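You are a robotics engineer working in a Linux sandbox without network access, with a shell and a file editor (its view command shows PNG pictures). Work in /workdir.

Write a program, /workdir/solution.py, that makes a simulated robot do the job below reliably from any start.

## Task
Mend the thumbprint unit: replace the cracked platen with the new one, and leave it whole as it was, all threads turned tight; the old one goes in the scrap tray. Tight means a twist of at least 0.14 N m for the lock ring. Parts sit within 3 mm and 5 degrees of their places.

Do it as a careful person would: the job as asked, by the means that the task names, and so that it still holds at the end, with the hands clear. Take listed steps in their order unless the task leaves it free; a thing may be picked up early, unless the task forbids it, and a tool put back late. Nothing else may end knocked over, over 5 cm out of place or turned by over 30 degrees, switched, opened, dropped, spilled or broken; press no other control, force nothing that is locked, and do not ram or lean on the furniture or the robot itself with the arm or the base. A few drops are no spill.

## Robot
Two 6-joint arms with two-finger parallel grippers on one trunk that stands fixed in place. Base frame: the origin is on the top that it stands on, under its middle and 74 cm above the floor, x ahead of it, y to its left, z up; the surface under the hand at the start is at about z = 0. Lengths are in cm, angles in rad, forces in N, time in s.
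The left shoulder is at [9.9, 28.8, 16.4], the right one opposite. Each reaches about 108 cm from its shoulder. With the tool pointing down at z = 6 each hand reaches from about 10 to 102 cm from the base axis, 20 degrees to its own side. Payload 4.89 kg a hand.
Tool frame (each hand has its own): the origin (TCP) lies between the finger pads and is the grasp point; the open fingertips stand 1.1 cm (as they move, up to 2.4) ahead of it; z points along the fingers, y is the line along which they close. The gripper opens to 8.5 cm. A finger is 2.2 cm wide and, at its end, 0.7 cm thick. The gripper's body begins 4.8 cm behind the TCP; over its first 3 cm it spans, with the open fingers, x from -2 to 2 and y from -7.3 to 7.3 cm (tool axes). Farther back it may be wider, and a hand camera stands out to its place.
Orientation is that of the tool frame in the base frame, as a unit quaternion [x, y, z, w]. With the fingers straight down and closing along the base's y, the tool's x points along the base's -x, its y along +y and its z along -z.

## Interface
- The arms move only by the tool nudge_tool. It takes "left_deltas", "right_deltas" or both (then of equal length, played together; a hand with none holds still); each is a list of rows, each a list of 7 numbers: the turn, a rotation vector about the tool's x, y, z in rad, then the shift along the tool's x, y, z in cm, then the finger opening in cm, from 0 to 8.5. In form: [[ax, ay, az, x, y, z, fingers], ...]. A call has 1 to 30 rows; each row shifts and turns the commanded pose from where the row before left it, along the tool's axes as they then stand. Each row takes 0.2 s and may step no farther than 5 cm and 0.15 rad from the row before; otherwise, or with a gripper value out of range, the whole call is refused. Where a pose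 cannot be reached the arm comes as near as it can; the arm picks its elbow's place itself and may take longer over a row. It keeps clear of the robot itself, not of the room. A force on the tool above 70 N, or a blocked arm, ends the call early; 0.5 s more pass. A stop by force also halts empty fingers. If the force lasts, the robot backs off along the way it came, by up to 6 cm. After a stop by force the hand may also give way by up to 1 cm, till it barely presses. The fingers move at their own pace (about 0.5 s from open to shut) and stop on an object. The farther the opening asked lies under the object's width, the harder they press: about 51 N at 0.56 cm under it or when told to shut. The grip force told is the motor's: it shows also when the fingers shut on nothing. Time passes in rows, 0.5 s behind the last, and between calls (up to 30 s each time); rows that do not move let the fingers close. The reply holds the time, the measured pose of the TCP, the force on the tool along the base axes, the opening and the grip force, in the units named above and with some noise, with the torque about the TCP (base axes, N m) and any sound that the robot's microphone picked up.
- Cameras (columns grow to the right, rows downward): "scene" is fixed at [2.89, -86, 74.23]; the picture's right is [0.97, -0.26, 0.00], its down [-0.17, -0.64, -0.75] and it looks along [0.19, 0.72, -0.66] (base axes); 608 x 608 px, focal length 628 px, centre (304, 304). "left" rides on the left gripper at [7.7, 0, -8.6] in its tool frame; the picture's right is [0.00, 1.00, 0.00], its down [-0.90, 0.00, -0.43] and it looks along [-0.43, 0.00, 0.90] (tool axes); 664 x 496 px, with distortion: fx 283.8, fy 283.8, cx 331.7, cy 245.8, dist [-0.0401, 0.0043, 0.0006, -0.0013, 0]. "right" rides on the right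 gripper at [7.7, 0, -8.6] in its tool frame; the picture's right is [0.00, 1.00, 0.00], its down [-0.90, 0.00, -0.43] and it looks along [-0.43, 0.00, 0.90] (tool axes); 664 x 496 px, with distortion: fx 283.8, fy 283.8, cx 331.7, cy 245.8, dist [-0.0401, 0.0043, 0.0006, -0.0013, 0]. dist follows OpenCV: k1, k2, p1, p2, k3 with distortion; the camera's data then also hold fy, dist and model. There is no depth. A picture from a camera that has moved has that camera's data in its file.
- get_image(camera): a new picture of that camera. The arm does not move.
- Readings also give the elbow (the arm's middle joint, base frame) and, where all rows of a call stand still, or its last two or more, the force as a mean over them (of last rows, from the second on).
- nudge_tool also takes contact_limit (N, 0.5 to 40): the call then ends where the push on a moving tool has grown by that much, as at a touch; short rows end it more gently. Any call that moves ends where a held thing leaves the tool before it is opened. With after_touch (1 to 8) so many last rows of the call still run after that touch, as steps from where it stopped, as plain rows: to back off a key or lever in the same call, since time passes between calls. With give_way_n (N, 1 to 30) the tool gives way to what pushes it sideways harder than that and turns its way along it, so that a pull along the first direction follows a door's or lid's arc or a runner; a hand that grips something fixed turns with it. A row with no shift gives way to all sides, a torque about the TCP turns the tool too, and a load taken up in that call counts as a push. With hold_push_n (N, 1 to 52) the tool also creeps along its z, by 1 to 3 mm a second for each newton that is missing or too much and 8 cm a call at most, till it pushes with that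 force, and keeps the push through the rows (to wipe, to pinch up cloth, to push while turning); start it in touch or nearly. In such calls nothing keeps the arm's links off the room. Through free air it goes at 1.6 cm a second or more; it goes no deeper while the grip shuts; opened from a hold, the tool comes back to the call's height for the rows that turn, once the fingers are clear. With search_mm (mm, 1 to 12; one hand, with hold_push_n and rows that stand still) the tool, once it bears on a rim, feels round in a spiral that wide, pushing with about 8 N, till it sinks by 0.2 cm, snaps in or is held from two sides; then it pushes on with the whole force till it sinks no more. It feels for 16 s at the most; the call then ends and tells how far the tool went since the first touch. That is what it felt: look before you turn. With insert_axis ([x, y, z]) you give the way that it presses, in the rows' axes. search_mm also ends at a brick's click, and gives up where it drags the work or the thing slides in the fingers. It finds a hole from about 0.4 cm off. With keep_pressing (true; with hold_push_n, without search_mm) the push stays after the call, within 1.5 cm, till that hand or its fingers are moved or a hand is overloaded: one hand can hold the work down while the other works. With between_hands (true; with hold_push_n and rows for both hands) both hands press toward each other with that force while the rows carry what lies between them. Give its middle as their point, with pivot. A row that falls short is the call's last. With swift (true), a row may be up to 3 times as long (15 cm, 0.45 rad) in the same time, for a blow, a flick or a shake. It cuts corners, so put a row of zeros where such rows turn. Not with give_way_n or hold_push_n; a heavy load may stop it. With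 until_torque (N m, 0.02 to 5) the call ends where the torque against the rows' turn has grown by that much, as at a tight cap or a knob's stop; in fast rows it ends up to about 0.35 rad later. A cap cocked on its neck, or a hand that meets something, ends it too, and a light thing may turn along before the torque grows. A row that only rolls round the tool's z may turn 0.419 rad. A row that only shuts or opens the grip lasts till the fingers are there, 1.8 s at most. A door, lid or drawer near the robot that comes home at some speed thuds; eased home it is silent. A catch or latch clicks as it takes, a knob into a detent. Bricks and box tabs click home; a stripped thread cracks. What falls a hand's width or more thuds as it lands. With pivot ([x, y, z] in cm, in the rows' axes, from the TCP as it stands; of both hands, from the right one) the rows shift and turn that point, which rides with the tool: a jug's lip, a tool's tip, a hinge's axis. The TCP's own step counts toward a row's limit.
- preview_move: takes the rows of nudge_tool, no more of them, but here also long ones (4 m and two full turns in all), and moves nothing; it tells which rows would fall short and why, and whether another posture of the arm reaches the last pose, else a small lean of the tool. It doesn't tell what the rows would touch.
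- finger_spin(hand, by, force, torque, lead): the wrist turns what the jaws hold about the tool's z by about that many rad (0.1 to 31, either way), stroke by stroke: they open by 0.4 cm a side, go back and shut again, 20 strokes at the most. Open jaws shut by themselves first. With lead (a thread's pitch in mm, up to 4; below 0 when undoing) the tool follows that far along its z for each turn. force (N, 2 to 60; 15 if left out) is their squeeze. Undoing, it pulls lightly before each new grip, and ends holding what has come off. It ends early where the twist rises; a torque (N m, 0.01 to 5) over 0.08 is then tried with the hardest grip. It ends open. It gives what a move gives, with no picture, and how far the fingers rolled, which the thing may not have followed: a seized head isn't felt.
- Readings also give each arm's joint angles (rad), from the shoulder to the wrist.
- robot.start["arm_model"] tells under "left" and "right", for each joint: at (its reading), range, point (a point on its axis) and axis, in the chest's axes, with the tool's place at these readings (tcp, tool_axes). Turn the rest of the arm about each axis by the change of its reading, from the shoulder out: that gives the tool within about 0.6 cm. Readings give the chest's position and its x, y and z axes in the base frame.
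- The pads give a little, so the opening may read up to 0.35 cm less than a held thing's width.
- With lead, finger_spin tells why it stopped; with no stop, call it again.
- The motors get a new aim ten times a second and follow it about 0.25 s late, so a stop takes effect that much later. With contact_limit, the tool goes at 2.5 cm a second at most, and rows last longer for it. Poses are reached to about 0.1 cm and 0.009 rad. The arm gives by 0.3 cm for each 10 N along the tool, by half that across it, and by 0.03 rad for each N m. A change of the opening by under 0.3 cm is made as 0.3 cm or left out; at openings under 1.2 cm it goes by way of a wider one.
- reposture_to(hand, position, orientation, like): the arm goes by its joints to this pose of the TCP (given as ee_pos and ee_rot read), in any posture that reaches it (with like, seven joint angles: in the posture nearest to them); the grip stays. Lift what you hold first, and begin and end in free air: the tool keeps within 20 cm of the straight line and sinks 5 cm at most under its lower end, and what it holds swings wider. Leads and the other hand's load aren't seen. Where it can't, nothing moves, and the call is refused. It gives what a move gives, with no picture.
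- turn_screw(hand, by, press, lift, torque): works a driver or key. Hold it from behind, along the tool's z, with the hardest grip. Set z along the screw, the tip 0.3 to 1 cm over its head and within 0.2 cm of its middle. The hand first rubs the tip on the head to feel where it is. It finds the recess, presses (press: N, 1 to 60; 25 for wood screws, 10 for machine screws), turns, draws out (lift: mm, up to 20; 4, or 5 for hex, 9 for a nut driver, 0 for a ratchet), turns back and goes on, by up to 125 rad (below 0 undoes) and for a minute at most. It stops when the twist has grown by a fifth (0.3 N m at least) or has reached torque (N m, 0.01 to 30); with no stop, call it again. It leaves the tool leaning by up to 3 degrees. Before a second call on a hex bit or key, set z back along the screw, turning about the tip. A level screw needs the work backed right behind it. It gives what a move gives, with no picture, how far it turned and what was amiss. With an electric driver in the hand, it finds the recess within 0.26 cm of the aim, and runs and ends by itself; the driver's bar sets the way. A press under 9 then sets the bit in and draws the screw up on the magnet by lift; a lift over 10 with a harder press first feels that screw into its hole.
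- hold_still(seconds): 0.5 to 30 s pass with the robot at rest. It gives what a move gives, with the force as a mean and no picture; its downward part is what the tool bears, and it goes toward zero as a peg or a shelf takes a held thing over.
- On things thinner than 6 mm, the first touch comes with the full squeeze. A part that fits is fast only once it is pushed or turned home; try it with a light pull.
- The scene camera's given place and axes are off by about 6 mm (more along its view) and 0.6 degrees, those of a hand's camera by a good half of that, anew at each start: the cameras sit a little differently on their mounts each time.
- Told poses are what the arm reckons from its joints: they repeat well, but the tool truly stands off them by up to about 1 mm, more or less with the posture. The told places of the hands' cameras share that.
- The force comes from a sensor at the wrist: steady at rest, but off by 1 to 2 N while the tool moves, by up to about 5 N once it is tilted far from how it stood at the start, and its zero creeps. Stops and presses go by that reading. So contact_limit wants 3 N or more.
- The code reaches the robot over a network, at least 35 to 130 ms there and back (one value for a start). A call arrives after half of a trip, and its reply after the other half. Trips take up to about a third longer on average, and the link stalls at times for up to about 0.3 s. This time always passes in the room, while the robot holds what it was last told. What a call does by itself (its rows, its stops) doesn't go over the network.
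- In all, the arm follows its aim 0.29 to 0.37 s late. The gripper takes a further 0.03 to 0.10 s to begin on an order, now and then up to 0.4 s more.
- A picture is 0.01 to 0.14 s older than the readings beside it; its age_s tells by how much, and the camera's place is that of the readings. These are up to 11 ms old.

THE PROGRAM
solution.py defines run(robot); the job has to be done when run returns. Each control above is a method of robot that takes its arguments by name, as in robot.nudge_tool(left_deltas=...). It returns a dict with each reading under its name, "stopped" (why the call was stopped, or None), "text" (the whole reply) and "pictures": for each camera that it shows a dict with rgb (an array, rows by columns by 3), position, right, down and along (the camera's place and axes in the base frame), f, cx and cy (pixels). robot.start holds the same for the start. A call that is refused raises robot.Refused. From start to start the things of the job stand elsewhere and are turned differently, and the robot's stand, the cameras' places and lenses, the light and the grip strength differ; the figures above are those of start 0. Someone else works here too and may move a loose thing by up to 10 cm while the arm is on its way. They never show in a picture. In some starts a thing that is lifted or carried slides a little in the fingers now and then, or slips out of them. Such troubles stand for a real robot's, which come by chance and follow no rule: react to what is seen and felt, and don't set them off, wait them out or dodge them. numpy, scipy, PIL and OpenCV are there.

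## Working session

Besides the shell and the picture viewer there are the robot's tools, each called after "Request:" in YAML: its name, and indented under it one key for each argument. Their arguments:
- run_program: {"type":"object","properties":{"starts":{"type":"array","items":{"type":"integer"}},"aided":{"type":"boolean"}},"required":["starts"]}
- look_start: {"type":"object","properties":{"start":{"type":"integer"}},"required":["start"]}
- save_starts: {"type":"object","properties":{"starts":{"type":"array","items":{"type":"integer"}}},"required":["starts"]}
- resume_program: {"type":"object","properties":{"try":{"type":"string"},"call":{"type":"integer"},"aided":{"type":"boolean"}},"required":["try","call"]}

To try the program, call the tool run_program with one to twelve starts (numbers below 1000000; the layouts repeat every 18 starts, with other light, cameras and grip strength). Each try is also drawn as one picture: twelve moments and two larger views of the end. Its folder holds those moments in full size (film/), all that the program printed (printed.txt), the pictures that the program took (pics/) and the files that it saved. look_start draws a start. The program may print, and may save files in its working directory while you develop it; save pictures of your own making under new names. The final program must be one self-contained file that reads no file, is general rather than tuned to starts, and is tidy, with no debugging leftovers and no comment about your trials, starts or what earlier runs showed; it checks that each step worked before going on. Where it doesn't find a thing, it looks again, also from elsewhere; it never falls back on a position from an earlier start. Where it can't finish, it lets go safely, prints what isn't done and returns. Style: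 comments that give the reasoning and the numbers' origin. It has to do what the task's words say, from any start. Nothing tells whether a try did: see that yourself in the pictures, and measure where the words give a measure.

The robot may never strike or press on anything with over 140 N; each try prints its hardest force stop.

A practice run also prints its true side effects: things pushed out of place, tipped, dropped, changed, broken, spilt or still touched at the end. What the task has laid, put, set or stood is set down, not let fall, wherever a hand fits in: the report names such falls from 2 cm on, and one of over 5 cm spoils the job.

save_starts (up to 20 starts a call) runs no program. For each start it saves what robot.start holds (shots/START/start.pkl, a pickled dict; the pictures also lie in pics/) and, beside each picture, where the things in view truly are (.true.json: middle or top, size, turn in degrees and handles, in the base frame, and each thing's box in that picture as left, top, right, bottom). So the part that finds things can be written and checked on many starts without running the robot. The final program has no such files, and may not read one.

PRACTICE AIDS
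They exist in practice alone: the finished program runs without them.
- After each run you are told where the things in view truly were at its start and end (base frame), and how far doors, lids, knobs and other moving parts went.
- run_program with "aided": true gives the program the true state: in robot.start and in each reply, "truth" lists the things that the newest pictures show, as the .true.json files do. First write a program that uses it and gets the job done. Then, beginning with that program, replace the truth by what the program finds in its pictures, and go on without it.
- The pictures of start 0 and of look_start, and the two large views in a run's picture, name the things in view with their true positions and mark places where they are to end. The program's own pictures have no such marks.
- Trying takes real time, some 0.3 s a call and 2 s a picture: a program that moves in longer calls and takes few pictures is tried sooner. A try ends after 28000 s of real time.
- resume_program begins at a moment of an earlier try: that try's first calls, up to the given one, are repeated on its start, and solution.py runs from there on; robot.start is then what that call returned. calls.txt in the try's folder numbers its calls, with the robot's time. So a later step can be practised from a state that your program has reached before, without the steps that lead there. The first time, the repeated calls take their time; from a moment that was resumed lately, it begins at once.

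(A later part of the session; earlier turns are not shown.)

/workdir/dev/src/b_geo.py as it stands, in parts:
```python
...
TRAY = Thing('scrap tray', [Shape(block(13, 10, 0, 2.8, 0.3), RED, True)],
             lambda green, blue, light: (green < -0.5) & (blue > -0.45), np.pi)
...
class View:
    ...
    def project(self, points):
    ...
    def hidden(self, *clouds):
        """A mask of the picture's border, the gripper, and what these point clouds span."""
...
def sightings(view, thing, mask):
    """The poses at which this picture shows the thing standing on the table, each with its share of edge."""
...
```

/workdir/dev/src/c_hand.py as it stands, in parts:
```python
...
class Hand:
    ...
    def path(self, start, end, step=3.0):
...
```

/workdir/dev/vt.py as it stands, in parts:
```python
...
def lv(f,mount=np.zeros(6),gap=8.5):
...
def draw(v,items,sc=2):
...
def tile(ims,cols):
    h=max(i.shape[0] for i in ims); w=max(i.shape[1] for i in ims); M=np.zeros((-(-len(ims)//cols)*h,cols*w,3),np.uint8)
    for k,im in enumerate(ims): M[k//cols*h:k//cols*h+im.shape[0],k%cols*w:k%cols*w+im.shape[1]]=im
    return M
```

Request:
resume_program:
  try: "017_start4"
  call: 71
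  aided: true

```text
start 4: the program ran to its end; ended at 96 s after 23 calls; force stops 0; side effects: tr guide is still touched; picture: runs/021_start4/film.png
truly, at the start (base frame, cm): thumbprint unit middle [24.0, 1.8, 3.2], turned -72.0 degrees; platen middle [11.7, -16.5, 1.6], turned -145.0 degrees; lock ring middle [24.0, 1.8, 7.0], turned -72.0 degrees; finger guide middle [24.0, 1.8, 6.9], turned -72.0 degrees; cracked platen middle [24.0, 1.8, 7.1], turned -72.0 degrees; scrap tray top [27.0, 24.0, 0.4], turned -90.0 degrees; leaflet middle [53.1, -32.1, 13.3], turned -94.0 degrees; scrap tray middle [27.0, 24.0, 1.4], turned -90.0 degrees
truly, at the end (base frame, cm): thumbprint unit middle [24.0, 1.8, 3.2], turned -72.0 degrees; platen middle [11.7, -16.5, 1.6], turned -145.0 degrees; lock ring middle [24.0, 1.8, 7.0], turned -72.0 degrees; finger guide middle [23.9, 1.7, 7.7], turned -72.0 degrees; cracked platen middle [24.0, 1.8, 7.1], turned -72.0 degrees; scrap tray top [27.0, 24.0, 0.4], turned -90.0 degrees; scrap tray middle [27.0, 24.0, 1.4], turned -90.0 degrees; leaflet middle [53.1, -32.1, 13.3], turned -94.0 degrees
down [0. 0. 0.] [ 0.2  -0.5  -0.4   0.01  0.05  0.01] []
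open [0. 0. 0.] [ 0.3   0.   -0.4  -0.02  0.02  0.02] []
shut [-0.   -0.02 -0.02] [ 0.   -0.2  -0.1   0.02  0.01  0.01] []
pull [-0.   -0.02 -0.02] [ 0.6   0.7  -3.5   0.   -0.01  0.02] []
pull [-0.   -0.02 -0.02] [ 0.6   0.7  -6.9  -0.01 -0.02  0.02] []
pull [-0.   -0.02 -0.02] [  0.7    0.8  -10.1    0.02   0.     0.03] []
pull [-0.   -0.02 -0.02] [  0.8    1.   -13.7    0.01  -0.02   0.02] []
pull [-0.02  0.02 -0.47] [ 0.   -0.1  -0.5   0.   -0.02  0.02] []
pull [-0.03 -0.01 -0.58] [ 0.3  -0.3  -0.8   0.03  0.04  0.03] []
pull [-0.01 -0.   -0.64] [ 0.1  -0.2  -0.5   0.02  0.    0.02] []
pull [-0.03  0.01 -0.75] [ 0.2  -0.4  -0.9   0.05  0.02  0.01] []
pull [-0.02  0.   -0.82] [ 0.   -0.6  -0.8   0.09 -0.02  0.02] []
    thumbprint unit [24.0, 1.8, 3.2] 0 [0.0, 6.3]
    finger guide [24.0, 1.8, 7.8] 0 [5.8, 9.7]
down [-0.03  0.01 -0.72] [-0.2  -0.3  -0.7   0.04 -0.05  0.01] []
X 0.005 [-0.03  0.01 -0.72] [-0.2  -0.4  -0.7   0.06 -0.04  0.02] []
X 0.005 [-0.03  0.01 -0.71] [-0.1  -0.2  -0.7   0.02 -0.03  0.03] []
X 0.005 [-0.03  0.02 -0.71] [-0.2  -0.1  -0.7  -0.01 -0.04  0.03] []
X -0.015 [-0.03  0.01 -0.7 ] [ 0.1  -0.1  -0.6  -0.02 -0.02  0.02] []
X -0.005 [-0.06 -0.09 -0.69] [ 0.1   0.1  -0.4  -0.04  0.02  0.02] []
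X -0.005 [-0.07 -0.09 -0.68] [-0.1   0.3  -0.4  -0.06 -0.02  0.02] []
X -0.005 [-0.06 -0.1  -0.67] [ 0.1   0.   -0.4  -0.01  0.01  0.02] []
X 0.015 [-0.04 -0.09 -0.74] [ 0.3   0.   -0.5  -0.02  0.03  0.02] []
    thumbprint unit [24.0, 1.8, 3.2] 0 [0.0, 6.3]
    finger guide [23.9, 1.7, 7.7] 0 [5.7, 9.6]
```

```bash
cd /workdir && cat > /tmp/t.py <<'E'
import sys; sys.path.insert(0,'/workdir/dev')
from vt import *
ims=[]
for f in ['017_start0/v031','017_start9/v054','017_start9/v055','017_start4/v033']:
    v=lv(f'/workdir/runs/{f}.pkl',None); m=v.hidden()
    s=sightings(v,TRAY,m); t=[t for t in v.p['truth'] if t['name']=='scrap tray'][0]
    print(f,v.p['cam'],[(round(a,2),p[:2,3]) for a,p in s],t.get('centre') or t.get('top'))
    if s:
        im=draw(v,[(TRAY.shapes,s[0][1],m)],3); c=(v.project(s[0][1][:3,3])*3).astype(int)
        ims.append(im[max(0,c[1]-300):c[1]+300,max(0,c[0]-330):c[0]+330])
cv2.imwrite('/tmp/a.png',tile(ims,2))
E
python3 /tmp/t.py
```

```text
017_start0/v031 left [(np.float64(0.64), array([21.525, 28.931]))] [22.0, 29.0, 0.4]
017_start9/v054 left [(np.float64(0.52), array([21.486, 24.237]))] [22.0, 24.0, 0.4]
017_start9/v055 left [(np.float64(0.51), array([21.536, 23.799]))] [22.0, 24.0, 0.4]
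017_start4/v033 left [(np.float64(0.77), array([27.14 , 24.423]))] [27.0, 24.0, 0.4]
```

View /tmp/a.png

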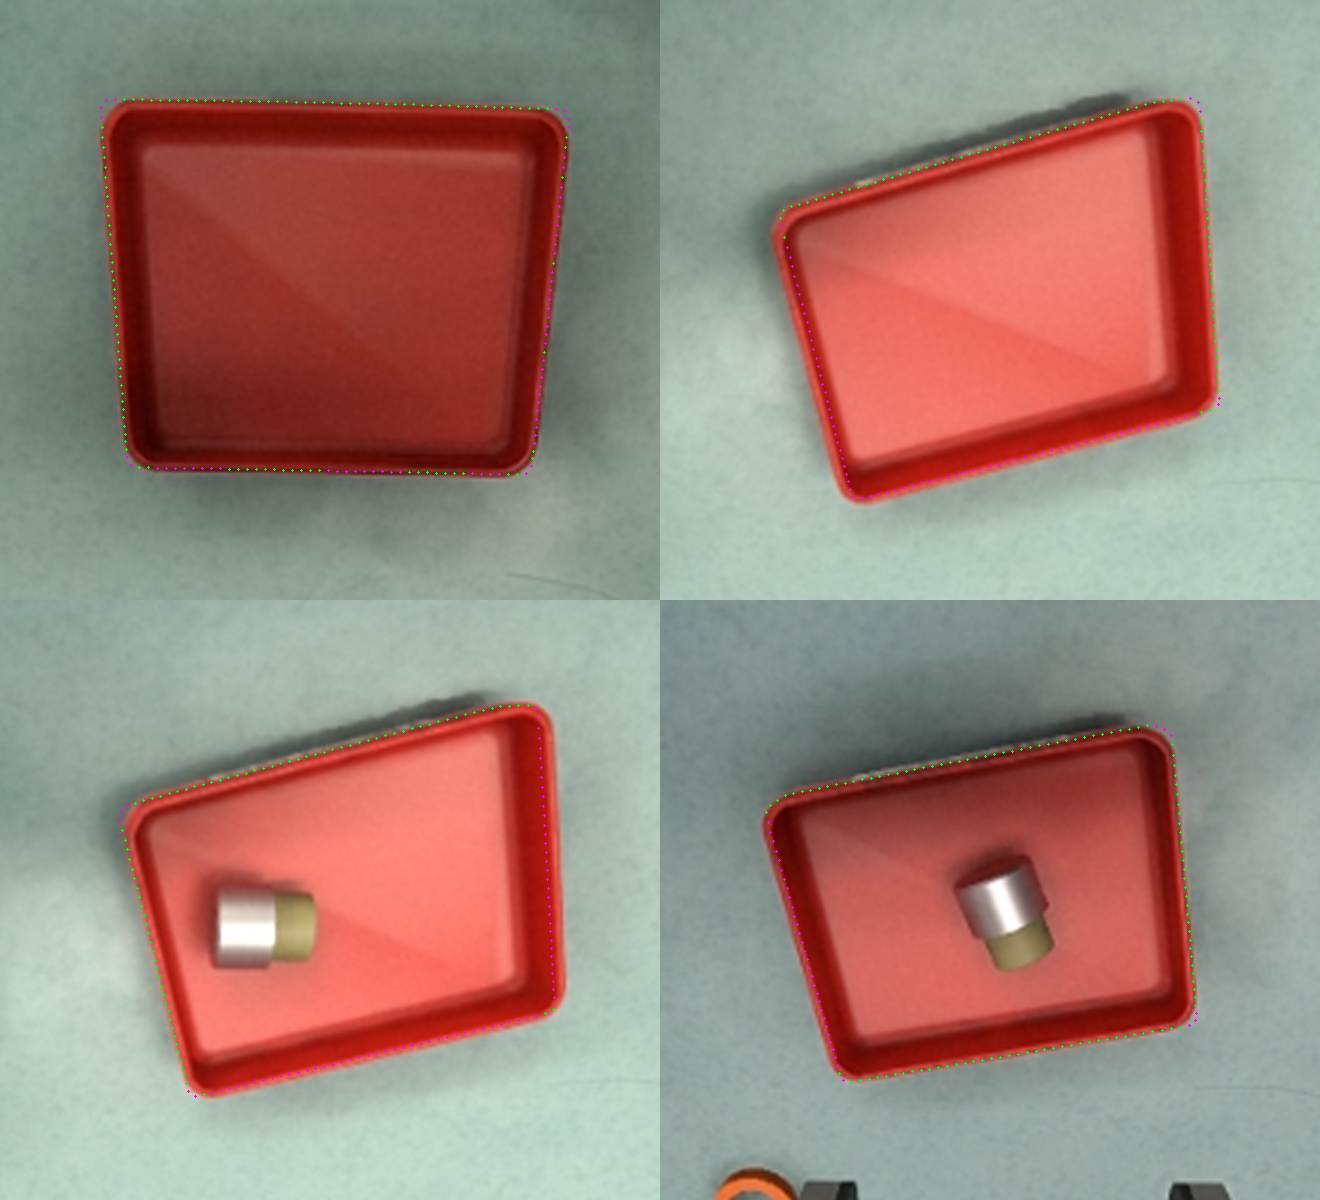

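```bash
cd /workdir && cat dev/build.sh && cat dev/src/a_head.py dev/src/b_geo.py
```

```text
#!/bin/bash
cd /workdir
if [ "$1" = final ]; then python3 dev/strip.py > solution.py; else cat dev/src/*.py dev/debug.py $1 > solution.py; fi
python3 -c "import ast;ast.parse(open('solution.py').read())" && wc -l solution.py
"""Replace the cracked platen of the thumbprint unit.

The unit is a stack: a square finger guide pushed on over a brass lock ring, which is screwed on over
a rubber seal, which clings to the glass of the platen, which lies loose in the neck. One hand takes
the stack apart and builds it again round the new platen. The other pulls the cracked platen out of
the seal and lays it in the tray.

The fits leave about half a millimetre, far less than the hand cameras' mounts are known to. So the
working hand first finds its camera's true mount from views all round the unit. From then on each
thing is placed by fitting its outline to the edges in a picture, right before it is touched.

Units are cm, rad, N and N m. A pose is a 4 x 4 matrix in the base frame.
"""
from collections import namedtuple
from contextlib import suppress
from functools import partial
from itertools import combinations, islice, product

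import cv2
import numpy as np
from scipy.spatial.transform import Rotation


# ---------------------------------------------------------------------------------------------------
# Poses

X, Y, Z = np.eye(3)


def pose_of(place=(0, 0, 0), turn=(0, 0, 0)):
    """The pose at a place, turned by a rotation vector."""
    pose = np.eye(4)
    pose[:3, :3] = Rotation.from_rotvec(np.array(turn, float)).as_matrix()
    pose[:3, 3] = place
    return pose


def moved(pose, points):
    return np.asarray(points, float) @ pose[:3, :3].T + pose[:3, 3]


def shifted(pose, by):
    return pose_of(by) @ pose


def yaw_of(pose):
    return np.arctan2(pose[1, 0], pose[0, 0])


def lean_of(pose):
    """The angle between a pose's z and the vertical."""
    return np.arccos(np.clip(pose[2, 2], -1, 1))


def wrapped(angle, period=2 * np.pi):
    return (angle + period / 2) % period - period / 2


def grid(half, step, first=X, second=Y):
    """The shifts of a square raster in the plane of two directions."""
    run = np.arange(-round(half / step), round(half / step) + 1) * step
    return (run[:, None, None] * first + run[None, :, None] * second).reshape(-1, 3)


# ---------------------------------------------------------------------------------------------------
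# The things. Each is a list of convex shapes, stacked about the middle of its foot. The
# sizes were measured in close pictures, and between the fingers.

# cue: the step in red, green and blue on entering the outline (None: any step).
# solid: whether the shape hides those behind it; a rim drawn on a face does not.
Shape = namedtuple('Shape', 'points cue solid')

DARK, BLUE, GREEN = (-0.4, -0.65, -0.65), (-0.7, -0.15, 0.7), (-0.8, 0.55, 0.25)
BRASS, ORANGE, RED = (0.5, 0.3, -0.8), (0.7, -0.25, -0.65), (0.5, -0.6, -0.6)


def drum(diameter, *heights):
    around = np.linspace(0, 2 * np.pi, 72, endpoint=False)
    return np.array([[diameter / 2 * np.cos(a), diameter / 2 * np.sin(a), z] for z in heights for a in around])


def block(length, width, low, high, rounding=0.0):
    corners = np.array([[a * (length / 2 - rounding), b * (width / 2 - rounding), z]
                        for a in (-1, 1) for b in (-1, 1) for z in (low + rounding, high - rounding)])
    if not rounding:
        return corners
    ball = np.concatenate([drum(2 * np.cos(a), np.sin(a))[::6] for a in np.linspace(-np.pi / 2, np.pi / 2, 7)])
    return (corners[:, None] + rounding * ball).reshape(-1, 3)


def raised(shapes, by):
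    return [shape._replace(points=shape.points + by * Z) for shape in shapes]


def rim(diameter, z):
    return Shape(drum(diameter, z), None, False)


def platen_shapes(cue, bare=1.8):
    """A glass with a rounded edge on a metal foot, which mirrors its surroundings and so has no colour."""
    return [Shape(np.r_[drum(2.17, bare, 3.08), drum(1.98, 3.18)], cue, True), Shape(drum(2.78, 0, 1.8), None, True)]


class Thing:
    """colour: a test on a pixel's log(green / red), log(blue / green) and log brightness against the table.
    period: the turn after which it looks the same (0: round).  seat: its foot's height in the unit.
    grip: the height over its foot of the spot that the fingers aim at; their tips go 0.6 cm past it.
    """

    def __init__(self, name, shapes, colour, period=0.0, grip=0.0, seat=0.0):
        self.name, self.shapes, self.colour, self.period, self.grip, self.seat = name, shapes, colour, period, grip, seat
        self.points = np.concatenate([shape.points for shape in shapes])
        self.width, _, self.height = np.ptp(self.points, axis=0)
        self.middle = self.height / 2 * Z
        self.radius = np.linalg.norm(self.points[:, :2], axis=1).max()
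        self.opening = self.width + 1.7
        self.tops = np.concatenate([grid(0.5, 0.125) * np.ptp(shape.points, axis=0) + shape.points[:, 2].max() * Z
                                    for shape in shapes if shape.solid])


UNIT = Thing('unit', [Shape(block(8.04, 8.04, 1.33, 5.04, 0.46), BLUE, True), Shape(block(13, 12, 0, 1.47, 0.3), DARK, True)],
             lambda green, blue, light: (green + blue > 0.33) & (blue > 0.14), np.pi)
TRAY = Thing('scrap tray', [Shape(block(13, 10, 0, 2.8, 0.3), RED, True)],
             lambda green, blue, light: (green < -0.5) & (blue > -0.45), np.pi)
GUIDE = Thing('finger guide', [rim(2.73, 3.85), Shape(block(5.5, 5.5, 0, 3.85), DARK, True), rim(4.7, 0)],
              lambda green, blue, light: (light < -0.3) & (abs(green + 0.1) < 0.22) & (abs(blue) < 0.3),
              np.pi / 2, grip=1.6, seat=5.0)
RING = Thing('lock ring', [rim(2.35, 2.85), Shape(drum(4.38, 0, 2.85), BRASS, True), rim(3.55, 0)],
             lambda green, blue, light: (green > -0.6) & (blue < -0.45), grip=1.35, seat=5.6)
# The fingertips stop just above the seal's foot, so that it can be set on the table.
SEAL = Thing('seal', [rim(2.29, 0.8), Shape(drum(3.4, 0, 0.8), ORANGE, True)],
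             lambda green, blue, light: (green < -0.5) & (blue < -0.4), grip=0.72, seat=7.3)
# A platen is held by its metal foot, with the fingertips just above the 0.8 cm that sink into the neck.
NEW = Thing('new platen', [*platen_shapes(GREEN), rim(2.78, 1.8)], lambda green, blue, light: (green > 0.33) & (blue < -0.13), grip=1.6, seat=5.5)
OLD = Thing('cracked platen', platen_shapes(BRASS),
            lambda green, blue, light: (abs(green + 0.1) < 0.17) & (abs(blue + 0.45) < 0.25), grip=1.6, seat=5.5)
# The seal clings to the glass, so it brings the cracked platen along.
PAIR = Thing('seal with the cracked platen', [*platen_shapes(None, 2.6), *raised(SEAL.shapes[1:], 1.8)],
             SEAL.colour, grip=2.3, seat=5.5)
WHOLE = Thing('unit', raised(GUIDE.shapes[1:2], GUIDE.seat) + UNIT.shapes, UNIT.colour, np.pi)
STACK = block(5.6, 5.6, 5, 9)  # the room on the unit that its parts may fill


# ---------------------------------------------------------------------------------------------------
# Pictures

# The hand camera's nominal pose in the tool frame, as the robot's readings give it.
CAMERA = pose_of((7.68, 0, -8.56), -np.radians(25.47) * Y) @ pose_of(turn=np.pi / 2 * Z)


def tip_ahead(opening):
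    """How far the fingertips stand ahead of the TCP; they swing forward as they close."""
    return np.interp(opening, [0, 3.0, 4.4, 5.5, 8.5], [2.41, 2.39, 2.23, 2.04, 1.12])


class View:
    """A hand camera's picture, with the tool's pose and the camera's correction (mount) that go with it."""

    def __init__(self, picture, tcp, opening, mount):
        self.rgb = cv2.GaussianBlur(picture['rgb'].astype(np.float32), (0, 0), 0.7)
        self.focal = np.array([picture['f'], picture['fy']])
        self.centre = np.array([picture['cx'], picture['cy']])
        self.lens = np.array(picture['dist'], float)
        self.opening = opening
        red, green, blue = np.log(cv2.GaussianBlur(self.rgb, (0, 0), 1.0) + 6).transpose(2, 0, 1)
        self.tints = green - red, blue - green, green - np.median(green[:250])  # the upper half is mostly table
        # The picture's axes have more digits than the tool's quaternion, but its place wanders by
        # over a millimetre against the TCP's, and it is by the TCP that the arm is steered.
        axes = Rotation.from_matrix(np.array([picture['right'], picture['down'], picture['along']]).T)
        self.tool = pose_of(tcp, axes.as_rotvec()) @ pose_of(turn=Rotation.from_matrix(CAMERA[:3, :3].T).as_rotvec())
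        self.set_mount(mount)

    def set_mount(self, mount):
        self.camera = self.tool @ CAMERA @ pose_of(mount[:3], mount[3:])

    def project(self, points):
        seen = (points - self.camera[:3, 3]) @ self.camera[:3, :3]
        x, y = (seen[..., k] / np.maximum(seen[..., 2], 0.5) for k in (0, 1))
        r = np.minimum(x * x + y * y, 4.0)  # beyond the picture's corners the lens formula folds back
        k1, k2, p1, p2, k3 = self.lens
        bent = np.stack([x * k + 2 * p1 * x * y + p2 * (r + 2 * x * x),
                         y * k + 2 * p2 * x * y + p1 * (r + 2 * y * y)], -1)
        return bent * self.focal + self.centre

    def at_height(self, pixels, z):
        """Where the rays through these pixels come down to the height z."""
        flat = (np.reshape(pixels, (-1, 1, 2)) - self.centre) / self.focal
        flat = cv2.undistortPoints(flat, np.eye(3), self.lens)[:, 0]
        rays = np.c_[flat, np.ones(len(flat))] @ self.camera[:3, :3].T
        return self.camera[:3, 3] + rays * ((z - self.camera[2, 3]) / np.minimum(rays[:, 2:], -0.05))

    def cover(self, mask, points, margin=3):
        hull = cv2.convexHull(np.round(self.project(points)).astype(np.int32))
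        cv2.fillConvexPoly(mask, hull, 1)
        if margin:
            cv2.polylines(mask, [hull], True, 1, 2 * margin)
        return mask

    def hidden(self, *clouds):
        """A mask of the picture's border, the gripper, and what these point clouds span."""
        mask = np.ones(self.rgb.shape[:2], np.uint8)
        mask[4:-4, 4:-4] = 0
        half, tip = self.opening / 2, tip_ahead(self.opening)
        pad = [[x, y, z] for x in (-1.15, 1.15) for y in (half, half + 0.8) for z in (tip, tip - 4)]
        link = [[x, half + y, tip - 1.6] for x in (-1.2, 1.2) for y in (0.7, 1.4)]
        link += [[x, y, z] for x in (-2, 2) for y, z in ((half + 0.2, tip - 4.2), (half + 3.5, tip - 4.2), (7.5, -5.5))]
        for side in ([1, 1, 1], [1, -1, 1]):
            self.cover(mask, moved(self.tool, np.multiply(pad, side)))
            self.cover(mask, moved(self.tool, np.multiply(link, side)))
        self.cover(mask, moved(self.tool, block(4, 15, -7, -5.2)))
        for cloud in clouds:
            self.cover(mask, cloud, 5)
        return mask

    def bare_table(self):
        """Where the picture shows the teal table top, or a glare so wide and even that only it can be."""
        green, blue, light = self.tints
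        teal = (green > 0.025) & (green < 0.33) & (blue > -0.2) & (blue < 0.1) & (light > -0.7)
        glare = cv2.erode(self.rgb[..., 1], np.ones((15, 15))) > 215
        return cv2.morphologyEx((teal | glare).astype(np.uint8), cv2.MORPH_OPEN, np.ones((9, 9))) > 0


def lookup(image, pixels):
    """The image's nearest values; pixels outside take those of its border."""
    pixels = np.clip(np.round(pixels).astype(int), 0, [image.shape[1] - 1, image.shape[0] - 1])
    return image[pixels[..., 1], pixels[..., 0]]


# ---------------------------------------------------------------------------------------------------
# Fitting outlines to edges

def nearest_first(view, shapes, pose):
    eye = (view.camera[:3, 3] - pose[:3, 3]) @ pose[:3, 2]
    return sorted(shapes, key=lambda shape: (round(max(shape.points[:, 2].min() - eye, eye - shape.points[:, 2].max(), 0), 3),
                                             shape.solid))


def outline(view, shapes, pose, mask):
    """Points every 3 px along the visible outlines: their places on the thing, outward normals and cues."""
    mask = mask.copy()
    found = []
    for shape in nearest_first(view, shapes, pose):
        cloud = moved(pose, shape.points)
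        pixels = view.project(cloud)
        first = cv2.convexHull(pixels.astype(np.float32), returnPoints=False)[:, 0]
        second = np.roll(first, -1)
        sides = pixels[second] - pixels[first]
        lengths = np.linalg.norm(sides, axis=1) + 1e-9
        ends = np.cumsum(lengths)
        along = np.arange(1.5, min(ends[-1], 3000), 3.0)
        k = np.searchsorted(ends, along)
        rest = ((ends[k] - along) / lengths[k])[:, None]
        points = shape.points[first[k]] * rest + shape.points[second[k]] * (1 - rest)
        normals = np.c_[sides[k, 1], -sides[k, 0]] / lengths[k, None]
        cues = np.tile(shape.cue or (0, 0, 0), (len(k), 1))
        found.append(np.c_[points, normals, cues][lookup(mask, view.project(moved(pose, points))) == 0])
        if shape.solid:
            view.cover(mask, cloud)
    return np.split(np.concatenate(found), [3, 5], axis=1)


def contrast(steps, cues):
    """How strong colour steps (..., point, rgb) are in the sense of each point's cue."""
    return np.where(cues.any(axis=1), (steps * cues).sum(-1), 0.7 * np.linalg.norm(steps, axis=-1))


def nearest_edges(view, pixels, normals, cues, reach):
    """For each outline point the best edge within reach (px) across it, and a weight for its strength."""
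    run = np.arange(-reach - 1.5, reach + 1.6, 0.5)
    across = pixels + run[:, None, None] * normals
    profile = np.mean([cv2.remap(view.rgb, (across + side * normals[:, ::-1] * [-1, 1]).astype(np.float32), None,
                                 cv2.INTER_LINEAR) for side in (-1.2, 0, 1.2)], axis=0)
    strength = contrast(profile[:-2] - profile[2:], cues)
    before, here, after = strength[:-2], strength[1:-1], strength[2:]
    peaks = np.where((here >= before) & (here > after), here, 0)
    best = np.argmax(peaks * np.exp(-0.5 * (run[2:-2, None] / reach) ** 2), axis=0), np.arange(len(pixels))
    bend = np.minimum(before[best] - 2 * here[best] + after[best], -1e-6)
    offset = run[2:-2][best[0]] + 0.25 * np.clip((before[best] - after[best]) / bend, -1, 1)
    # Grain makes steps of up to 2 grey levels a pixel; from 6 on an edge is beyond doubt.
    return pixels + offset[:, None] * normals, np.clip((peaks[best] - 2) / 4, 0, 1)


def coarse(views, masks, shapes, poses, shifts):
    """Each of these poses at the shift where its outline lies on the most edge; the best come first."""
    scores = np.zeros((len(poses), len(shifts)))
    for view, mask in zip(views, masks):
        slopes = np.stack(np.gradient(cv2.GaussianBlur(view.rgb, (0, 0), 1.2), axis=(1, 0)), axis=2)
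        slopes[mask > 0] = 0
        for pose, score in zip(poses, scores):
            found = outline(view, shapes, pose, mask)
            points, normals, cues = (part[::len(part) * len(views) // 250 + 1] for part in found)
            if len(points) >= 10:
                steps = np.einsum('spac,pa->spc', lookup(slopes, view.project(moved(pose, points) + shifts[:, None])), -normals)
                score += np.sqrt(np.clip(contrast(steps, cues) - 1, 0, 12)).mean(axis=1)
    return [shifted(poses[k], shifts[scores[k].argmax()]) for k in np.argsort(-scores.max(axis=1))]


def fit(views, masks, shapes, pose, spread=(1, 1, 0, 0, 0, 0.1), about=None, mount=None, reaches=(5, 3, 2, 1.5)):
    """Move a pose till its outline lies on the edges in all these views.

    spread says how far it may plausibly shift along and turn about the axes of the frame about (0: not
    at all); left out, they let it slide on the table. With a mount, that is corrected too, in place.
    Returns the pose and the share of the outline that has an edge within a pixel.
    """
    about = pose_of(pose[:3, 3]) if about is None else about
    within = np.linalg.inv(about) @ pose
    # The mounts are told to be off by a good 3 mm and 0.3 degrees.
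    spread = np.r_[spread, [0.4] * 3 + [0.006] * 3 if mount is not None else []]
    free = np.flatnonzero(spread)
    change = np.zeros(len(spread))

    def posed(change):
        if mount is not None:
            for view in views:
                view.set_mount(mount + change[6:])
        return about @ pose_of(change[:3], change[3:6]) @ within

    def misses(change):
        now = posed(change)
        return np.concatenate([((view.project(moved(now, points)) - edges) * normals).sum(axis=1)
                               for view, points, normals, edges, _ in pairs])

    for reach in reaches:
        now, pairs = posed(change), []
        for view, mask in zip(views, masks):
            points, normals, cues = outline(view, shapes, now, mask)
            if len(points) >= 10:
                pairs.append((view, points, normals,
                              *nearest_edges(view, view.project(moved(now, points)), normals, cues, reach)))
        if not pairs:
            return pose, 0.0
        sure = np.concatenate([pair[-1] for pair in pairs])
        for _ in range(4):  # Gauss-Newton steps in units of the spread, with stray edges weighted down
            miss = misses(change)
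            slope = np.stack([(misses(change + 1e-3 * spread * np.eye(len(spread))[k]) - miss) * 1e3 for k in free], 1)
            weight = sure / (1 + (miss / max(0.4, reach / 3)) ** 2)
            change[free] -= spread[free] * np.linalg.solve(slope.T @ (slope * weight[:, None]) + np.eye(len(free)),
                                                           slope.T @ (miss * weight) + change[free] / spread[free])
    share = np.mean((np.abs(misses(change)) < 1.0) & (sure > 0.25))
    pose = posed(change)
    if mount is not None:
        mount += change[6:]
    return pose, share


# ---------------------------------------------------------------------------------------------------
# Finding things

def patches(view, thing, mask):
    """The middles and the sizes (px) of the picture's patches of a thing's colour."""
    found = cv2.morphologyEx((thing.colour(*view.tints) & (mask == 0)).astype(np.uint8), cv2.MORPH_OPEN, np.ones((2, 2)))
    _, _, stats, centres = cv2.connectedComponentsWithStats(cv2.morphologyEx(found, cv2.MORPH_CLOSE, np.ones((9, 9))))
    return zip(centres[1:], np.sqrt(stats[1:, cv2.CC_STAT_AREA]))


def likeness(view, thing, pose, mask):
    """How well the thing's colour fills its coloured shapes and keeps out of their surroundings (0 to 1)."""
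    covered, expected = np.zeros_like(mask), np.zeros(mask.shape, bool)
    for shape in nearest_first(view, thing.shapes, pose):
        before = covered.copy()
        if shape.solid:
            view.cover(covered, moved(pose, shape.points), 0)
        if shape.cue and (shape.cue != DARK or thing is GUIDE):
            expected |= covered > before
    near = view.cover(covered, moved(pose, thing.points), 10) > mask
    found = thing.colour(*view.tints)
    return (found & expected)[near].sum() / max((found | expected)[near].sum(), 30)


def merit(views, masks, thing, pose, share):
    """A fit's worth, from 0 to 2: edges alone are fooled by a neighbour's, and colour alone is too blurred."""
    return share + np.mean([likeness(view, thing, pose, mask) for view, mask in zip(views, masks)])


def sightings(view, thing, mask):
    """The poses at which this picture shows the thing standing on the table, each with its share of edge."""
    found = []
    for centre, size in patches(view, thing, mask):
        middle = view.at_height(centre, 0.6 * thing.height)[0]
        distance = np.linalg.norm(middle - view.camera[:3, 3])
        pixel = distance / view.focal[0]
        if distance > 75 or not 0.22 * thing.width < size * pixel < 1.8 * thing.width:
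            continue
        poses = [pose_of(middle * [1, 1, 0], yaw * Z) for yaw in np.arange(0, thing.period or 0.1, np.pi / 24)]
        shifts = grid(0.5 + 0.2 * thing.width, max(2.5 * pixel, 0.03 * thing.width))
        pose, share = fit([view], [mask], thing.shapes, coarse([view], [mask], thing.shapes, poses, shifts)[0])
        # The leaflet has pictures of all the parts; the real ones have table round them.
        inner, outer = (view.cover(mask.copy(), moved(pose, thing.points), margin) for margin in (8, 24))
        around = outer > inner
        if share > 0.45 and likeness(view, thing, pose, mask) > 0.25 and view.bare_table()[around].sum() > 0.2 * around.sum():
            found.append((share, pose))
    return sorted(found, key=lambda sighting: -sighting[0])


def agreed(found):
    """The best of the sightings that another view bears out, in a list that is empty if there is none.

    A picture of a thing on the leaflet seems to stand elsewhere from each viewpoint.
    """
    support = [sum(share for share, other in found if np.linalg.norm((other - pose)[:3, 3]) < 2) + 0.1 * own for own, pose in found]
    return [found[np.argmax(support)][1]] if found and max(support) > 1.25 else []


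def alike(thing, pose, to):
    """Of the poses in which a thing looks like this, the one that is turned most like another."""
    turn = pose[:3, :3].T @ to[:3, :3]
    spin = np.arctan2(turn[1, 0] - turn[0, 1], turn[0, 0] + turn[1, 1])
    return pose @ pose_of(turn=(spin - wrapped(spin, thing.period) if thing.period else spin) * Z)


def crossings(views, masks, thing):
    """The places, at whatever height, where rays to patches of a thing's colour meet; the surest first."""
    rays = [(view.camera[:3, 3], view.at_height(centre, 0)[0] - view.camera[:3, 3], size / view.focal[0])
            for view, mask in zip(views, masks) for centre, size in patches(view, thing, mask) if size > 4]
    points = []
    for (here, way, size), (there, other, other_size) in combinations(rays, 2):
        if np.linalg.norm(there - here) > 5:
            far = np.linalg.lstsq(np.c_[way, -other], there - here, rcond=None)[0]
            ends = np.array([here + far[0] * way, there + far[1] * other])
            sizes = far * [size * np.linalg.norm(way), other_size * np.linalg.norm(other)] / thing.width
            if np.linalg.norm(ends[0] - ends[1]) < 1.2 and -1 < ends[0, 2] < 12 and 0.25 < sizes.min() and sizes.max() < 1.5:
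                points.append(ends.mean(axis=0))
    points = np.reshape(points, (-1, 3))
    while len(points):
        near = np.linalg.norm(points[:, None] - points, axis=2) < 2.5
        group = near[near.sum(axis=1).argmax()]
        yield np.median(points[group], axis=0)
        points = points[~group]


def tumbled(views, masks, thing, place):
    """The pose of a part that lies anyhow, its coloured shape near a place; returns it with its merit."""
    middle = next(shape.points.mean(axis=0) for shape in thing.shapes if shape.cue)
    # The seal is the same either way up.
    tilts = (0, 0.35, 0.7, 1.15, np.pi / 2) + ((np.pi,) if thing is not SEAL else ())
    poses = [pose_of(place, heading * Z) @ pose_of(turn=tilt * Y) @ pose_of(-middle, spin * Z)
             for tilt in tilts for heading in np.linspace(0, 2 * np.pi, int(1 + 19 * np.sin(tilt)), endpoint=False)
             for spin in np.arange(0, thing.period or 0.1, 0.27)]
    shifts = (grid(1.0, 0.2)[:, None] + np.linspace(-1, 1, 9)[:, None] * Z).reshape(-1, 3)
    fits = [fit(views, masks, thing.shapes, guess, (0.5, 0.5, 0.5, 0.2, 0.2, 0.2), pose_of(moved(guess, middle)), reaches=(6, 4, 2.5, 1.5))
            for guess in coarse(views, masks, thing.shapes, poses, shifts)[:10]]
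    return max(((pose, merit(views, masks, thing, pose, share)) for pose, share in fits), key=lambda one: one[1])


def in_fingers(view, thing, pose, carried):
    """The pose of a held part that was last known at this one."""
    views, masks, twist = [view], [view.hidden()], 0.02 * bool(thing.period)
    pads = shifted(view.tool, moved(pose, thing.grip * Z) - view.tool[:3, 3])
    # Its height in the fingers is known from taking it, and better than one picture can tell.
    best, share = fit(views, masks, thing.shapes, pose, (0.3, 0.1, 0, 0, 0, twist), pads)
    found = [(merit(views, masks, thing, best, share), best)]
    if carried:  # it may have slid down the pads, and turned between them
        poses = [pads @ pose_of(turn=tilt * Y) @ np.linalg.inv(pads) @ pose for tilt in np.arange(-0.4, 0.41, 0.1)]
        for guess in [pose] + coarse(views, masks, thing.shapes, poses, grid(1.0, 0.1, pads[:3, 0], pads[:3, 2]) - 0.9 * Z)[:5]:
            slid, share = fit(views, masks, thing.shapes, guess, (0.5, 0.1, 0.5, 0, 0.2, twist), pads)
            rise = (slid - pose)[2, 3]
            doubt = 0.12 + 0.3 * lean_of(np.linalg.inv(pose) @ slid) + 0.4 * max(rise, 0)
            found.append((merit(views, masks, thing, slid, share) - doubt, slid))
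    return max(found, key=lambda one: one[0])[1]


class Table:
    """A map in cells of 1 cm: where bare table has been seen, and where only something else."""

    CELLS = np.stack([*np.meshgrid(np.arange(-15.0, 70), np.arange(-60.0, 61), indexing='ij'), np.zeros((85, 121))], -1)

    def __init__(self):
        self.seen = np.zeros(self.CELLS.shape[:2], bool)
        self.bare = self.seen.copy()

    def add(self, view):
        # One ray that reaches the table proves a cell bare, whatever hides it from other sides.
        pixels = view.project(self.CELLS)
        seen = (lookup(view.hidden(), pixels) == 0) & ((self.CELLS - view.camera[:3, 3]) @ view.camera[:3, 2] > 5)
        self.seen |= seen
        self.bare |= seen & lookup(view.bare_table(), pixels)

    def strange(self, known):
        """The cells taken by anything 3 cm wide that is none of the known (place, radius) things."""
        taken = self.seen & ~self.bare
        for place, radius in known:
            taken &= np.linalg.norm(self.CELLS - place * [1, 1, 0], axis=-1) > radius
        return cv2.morphologyEx(taken.astype(np.uint8), cv2.MORPH_OPEN, np.ones((3, 3))) > 0
```

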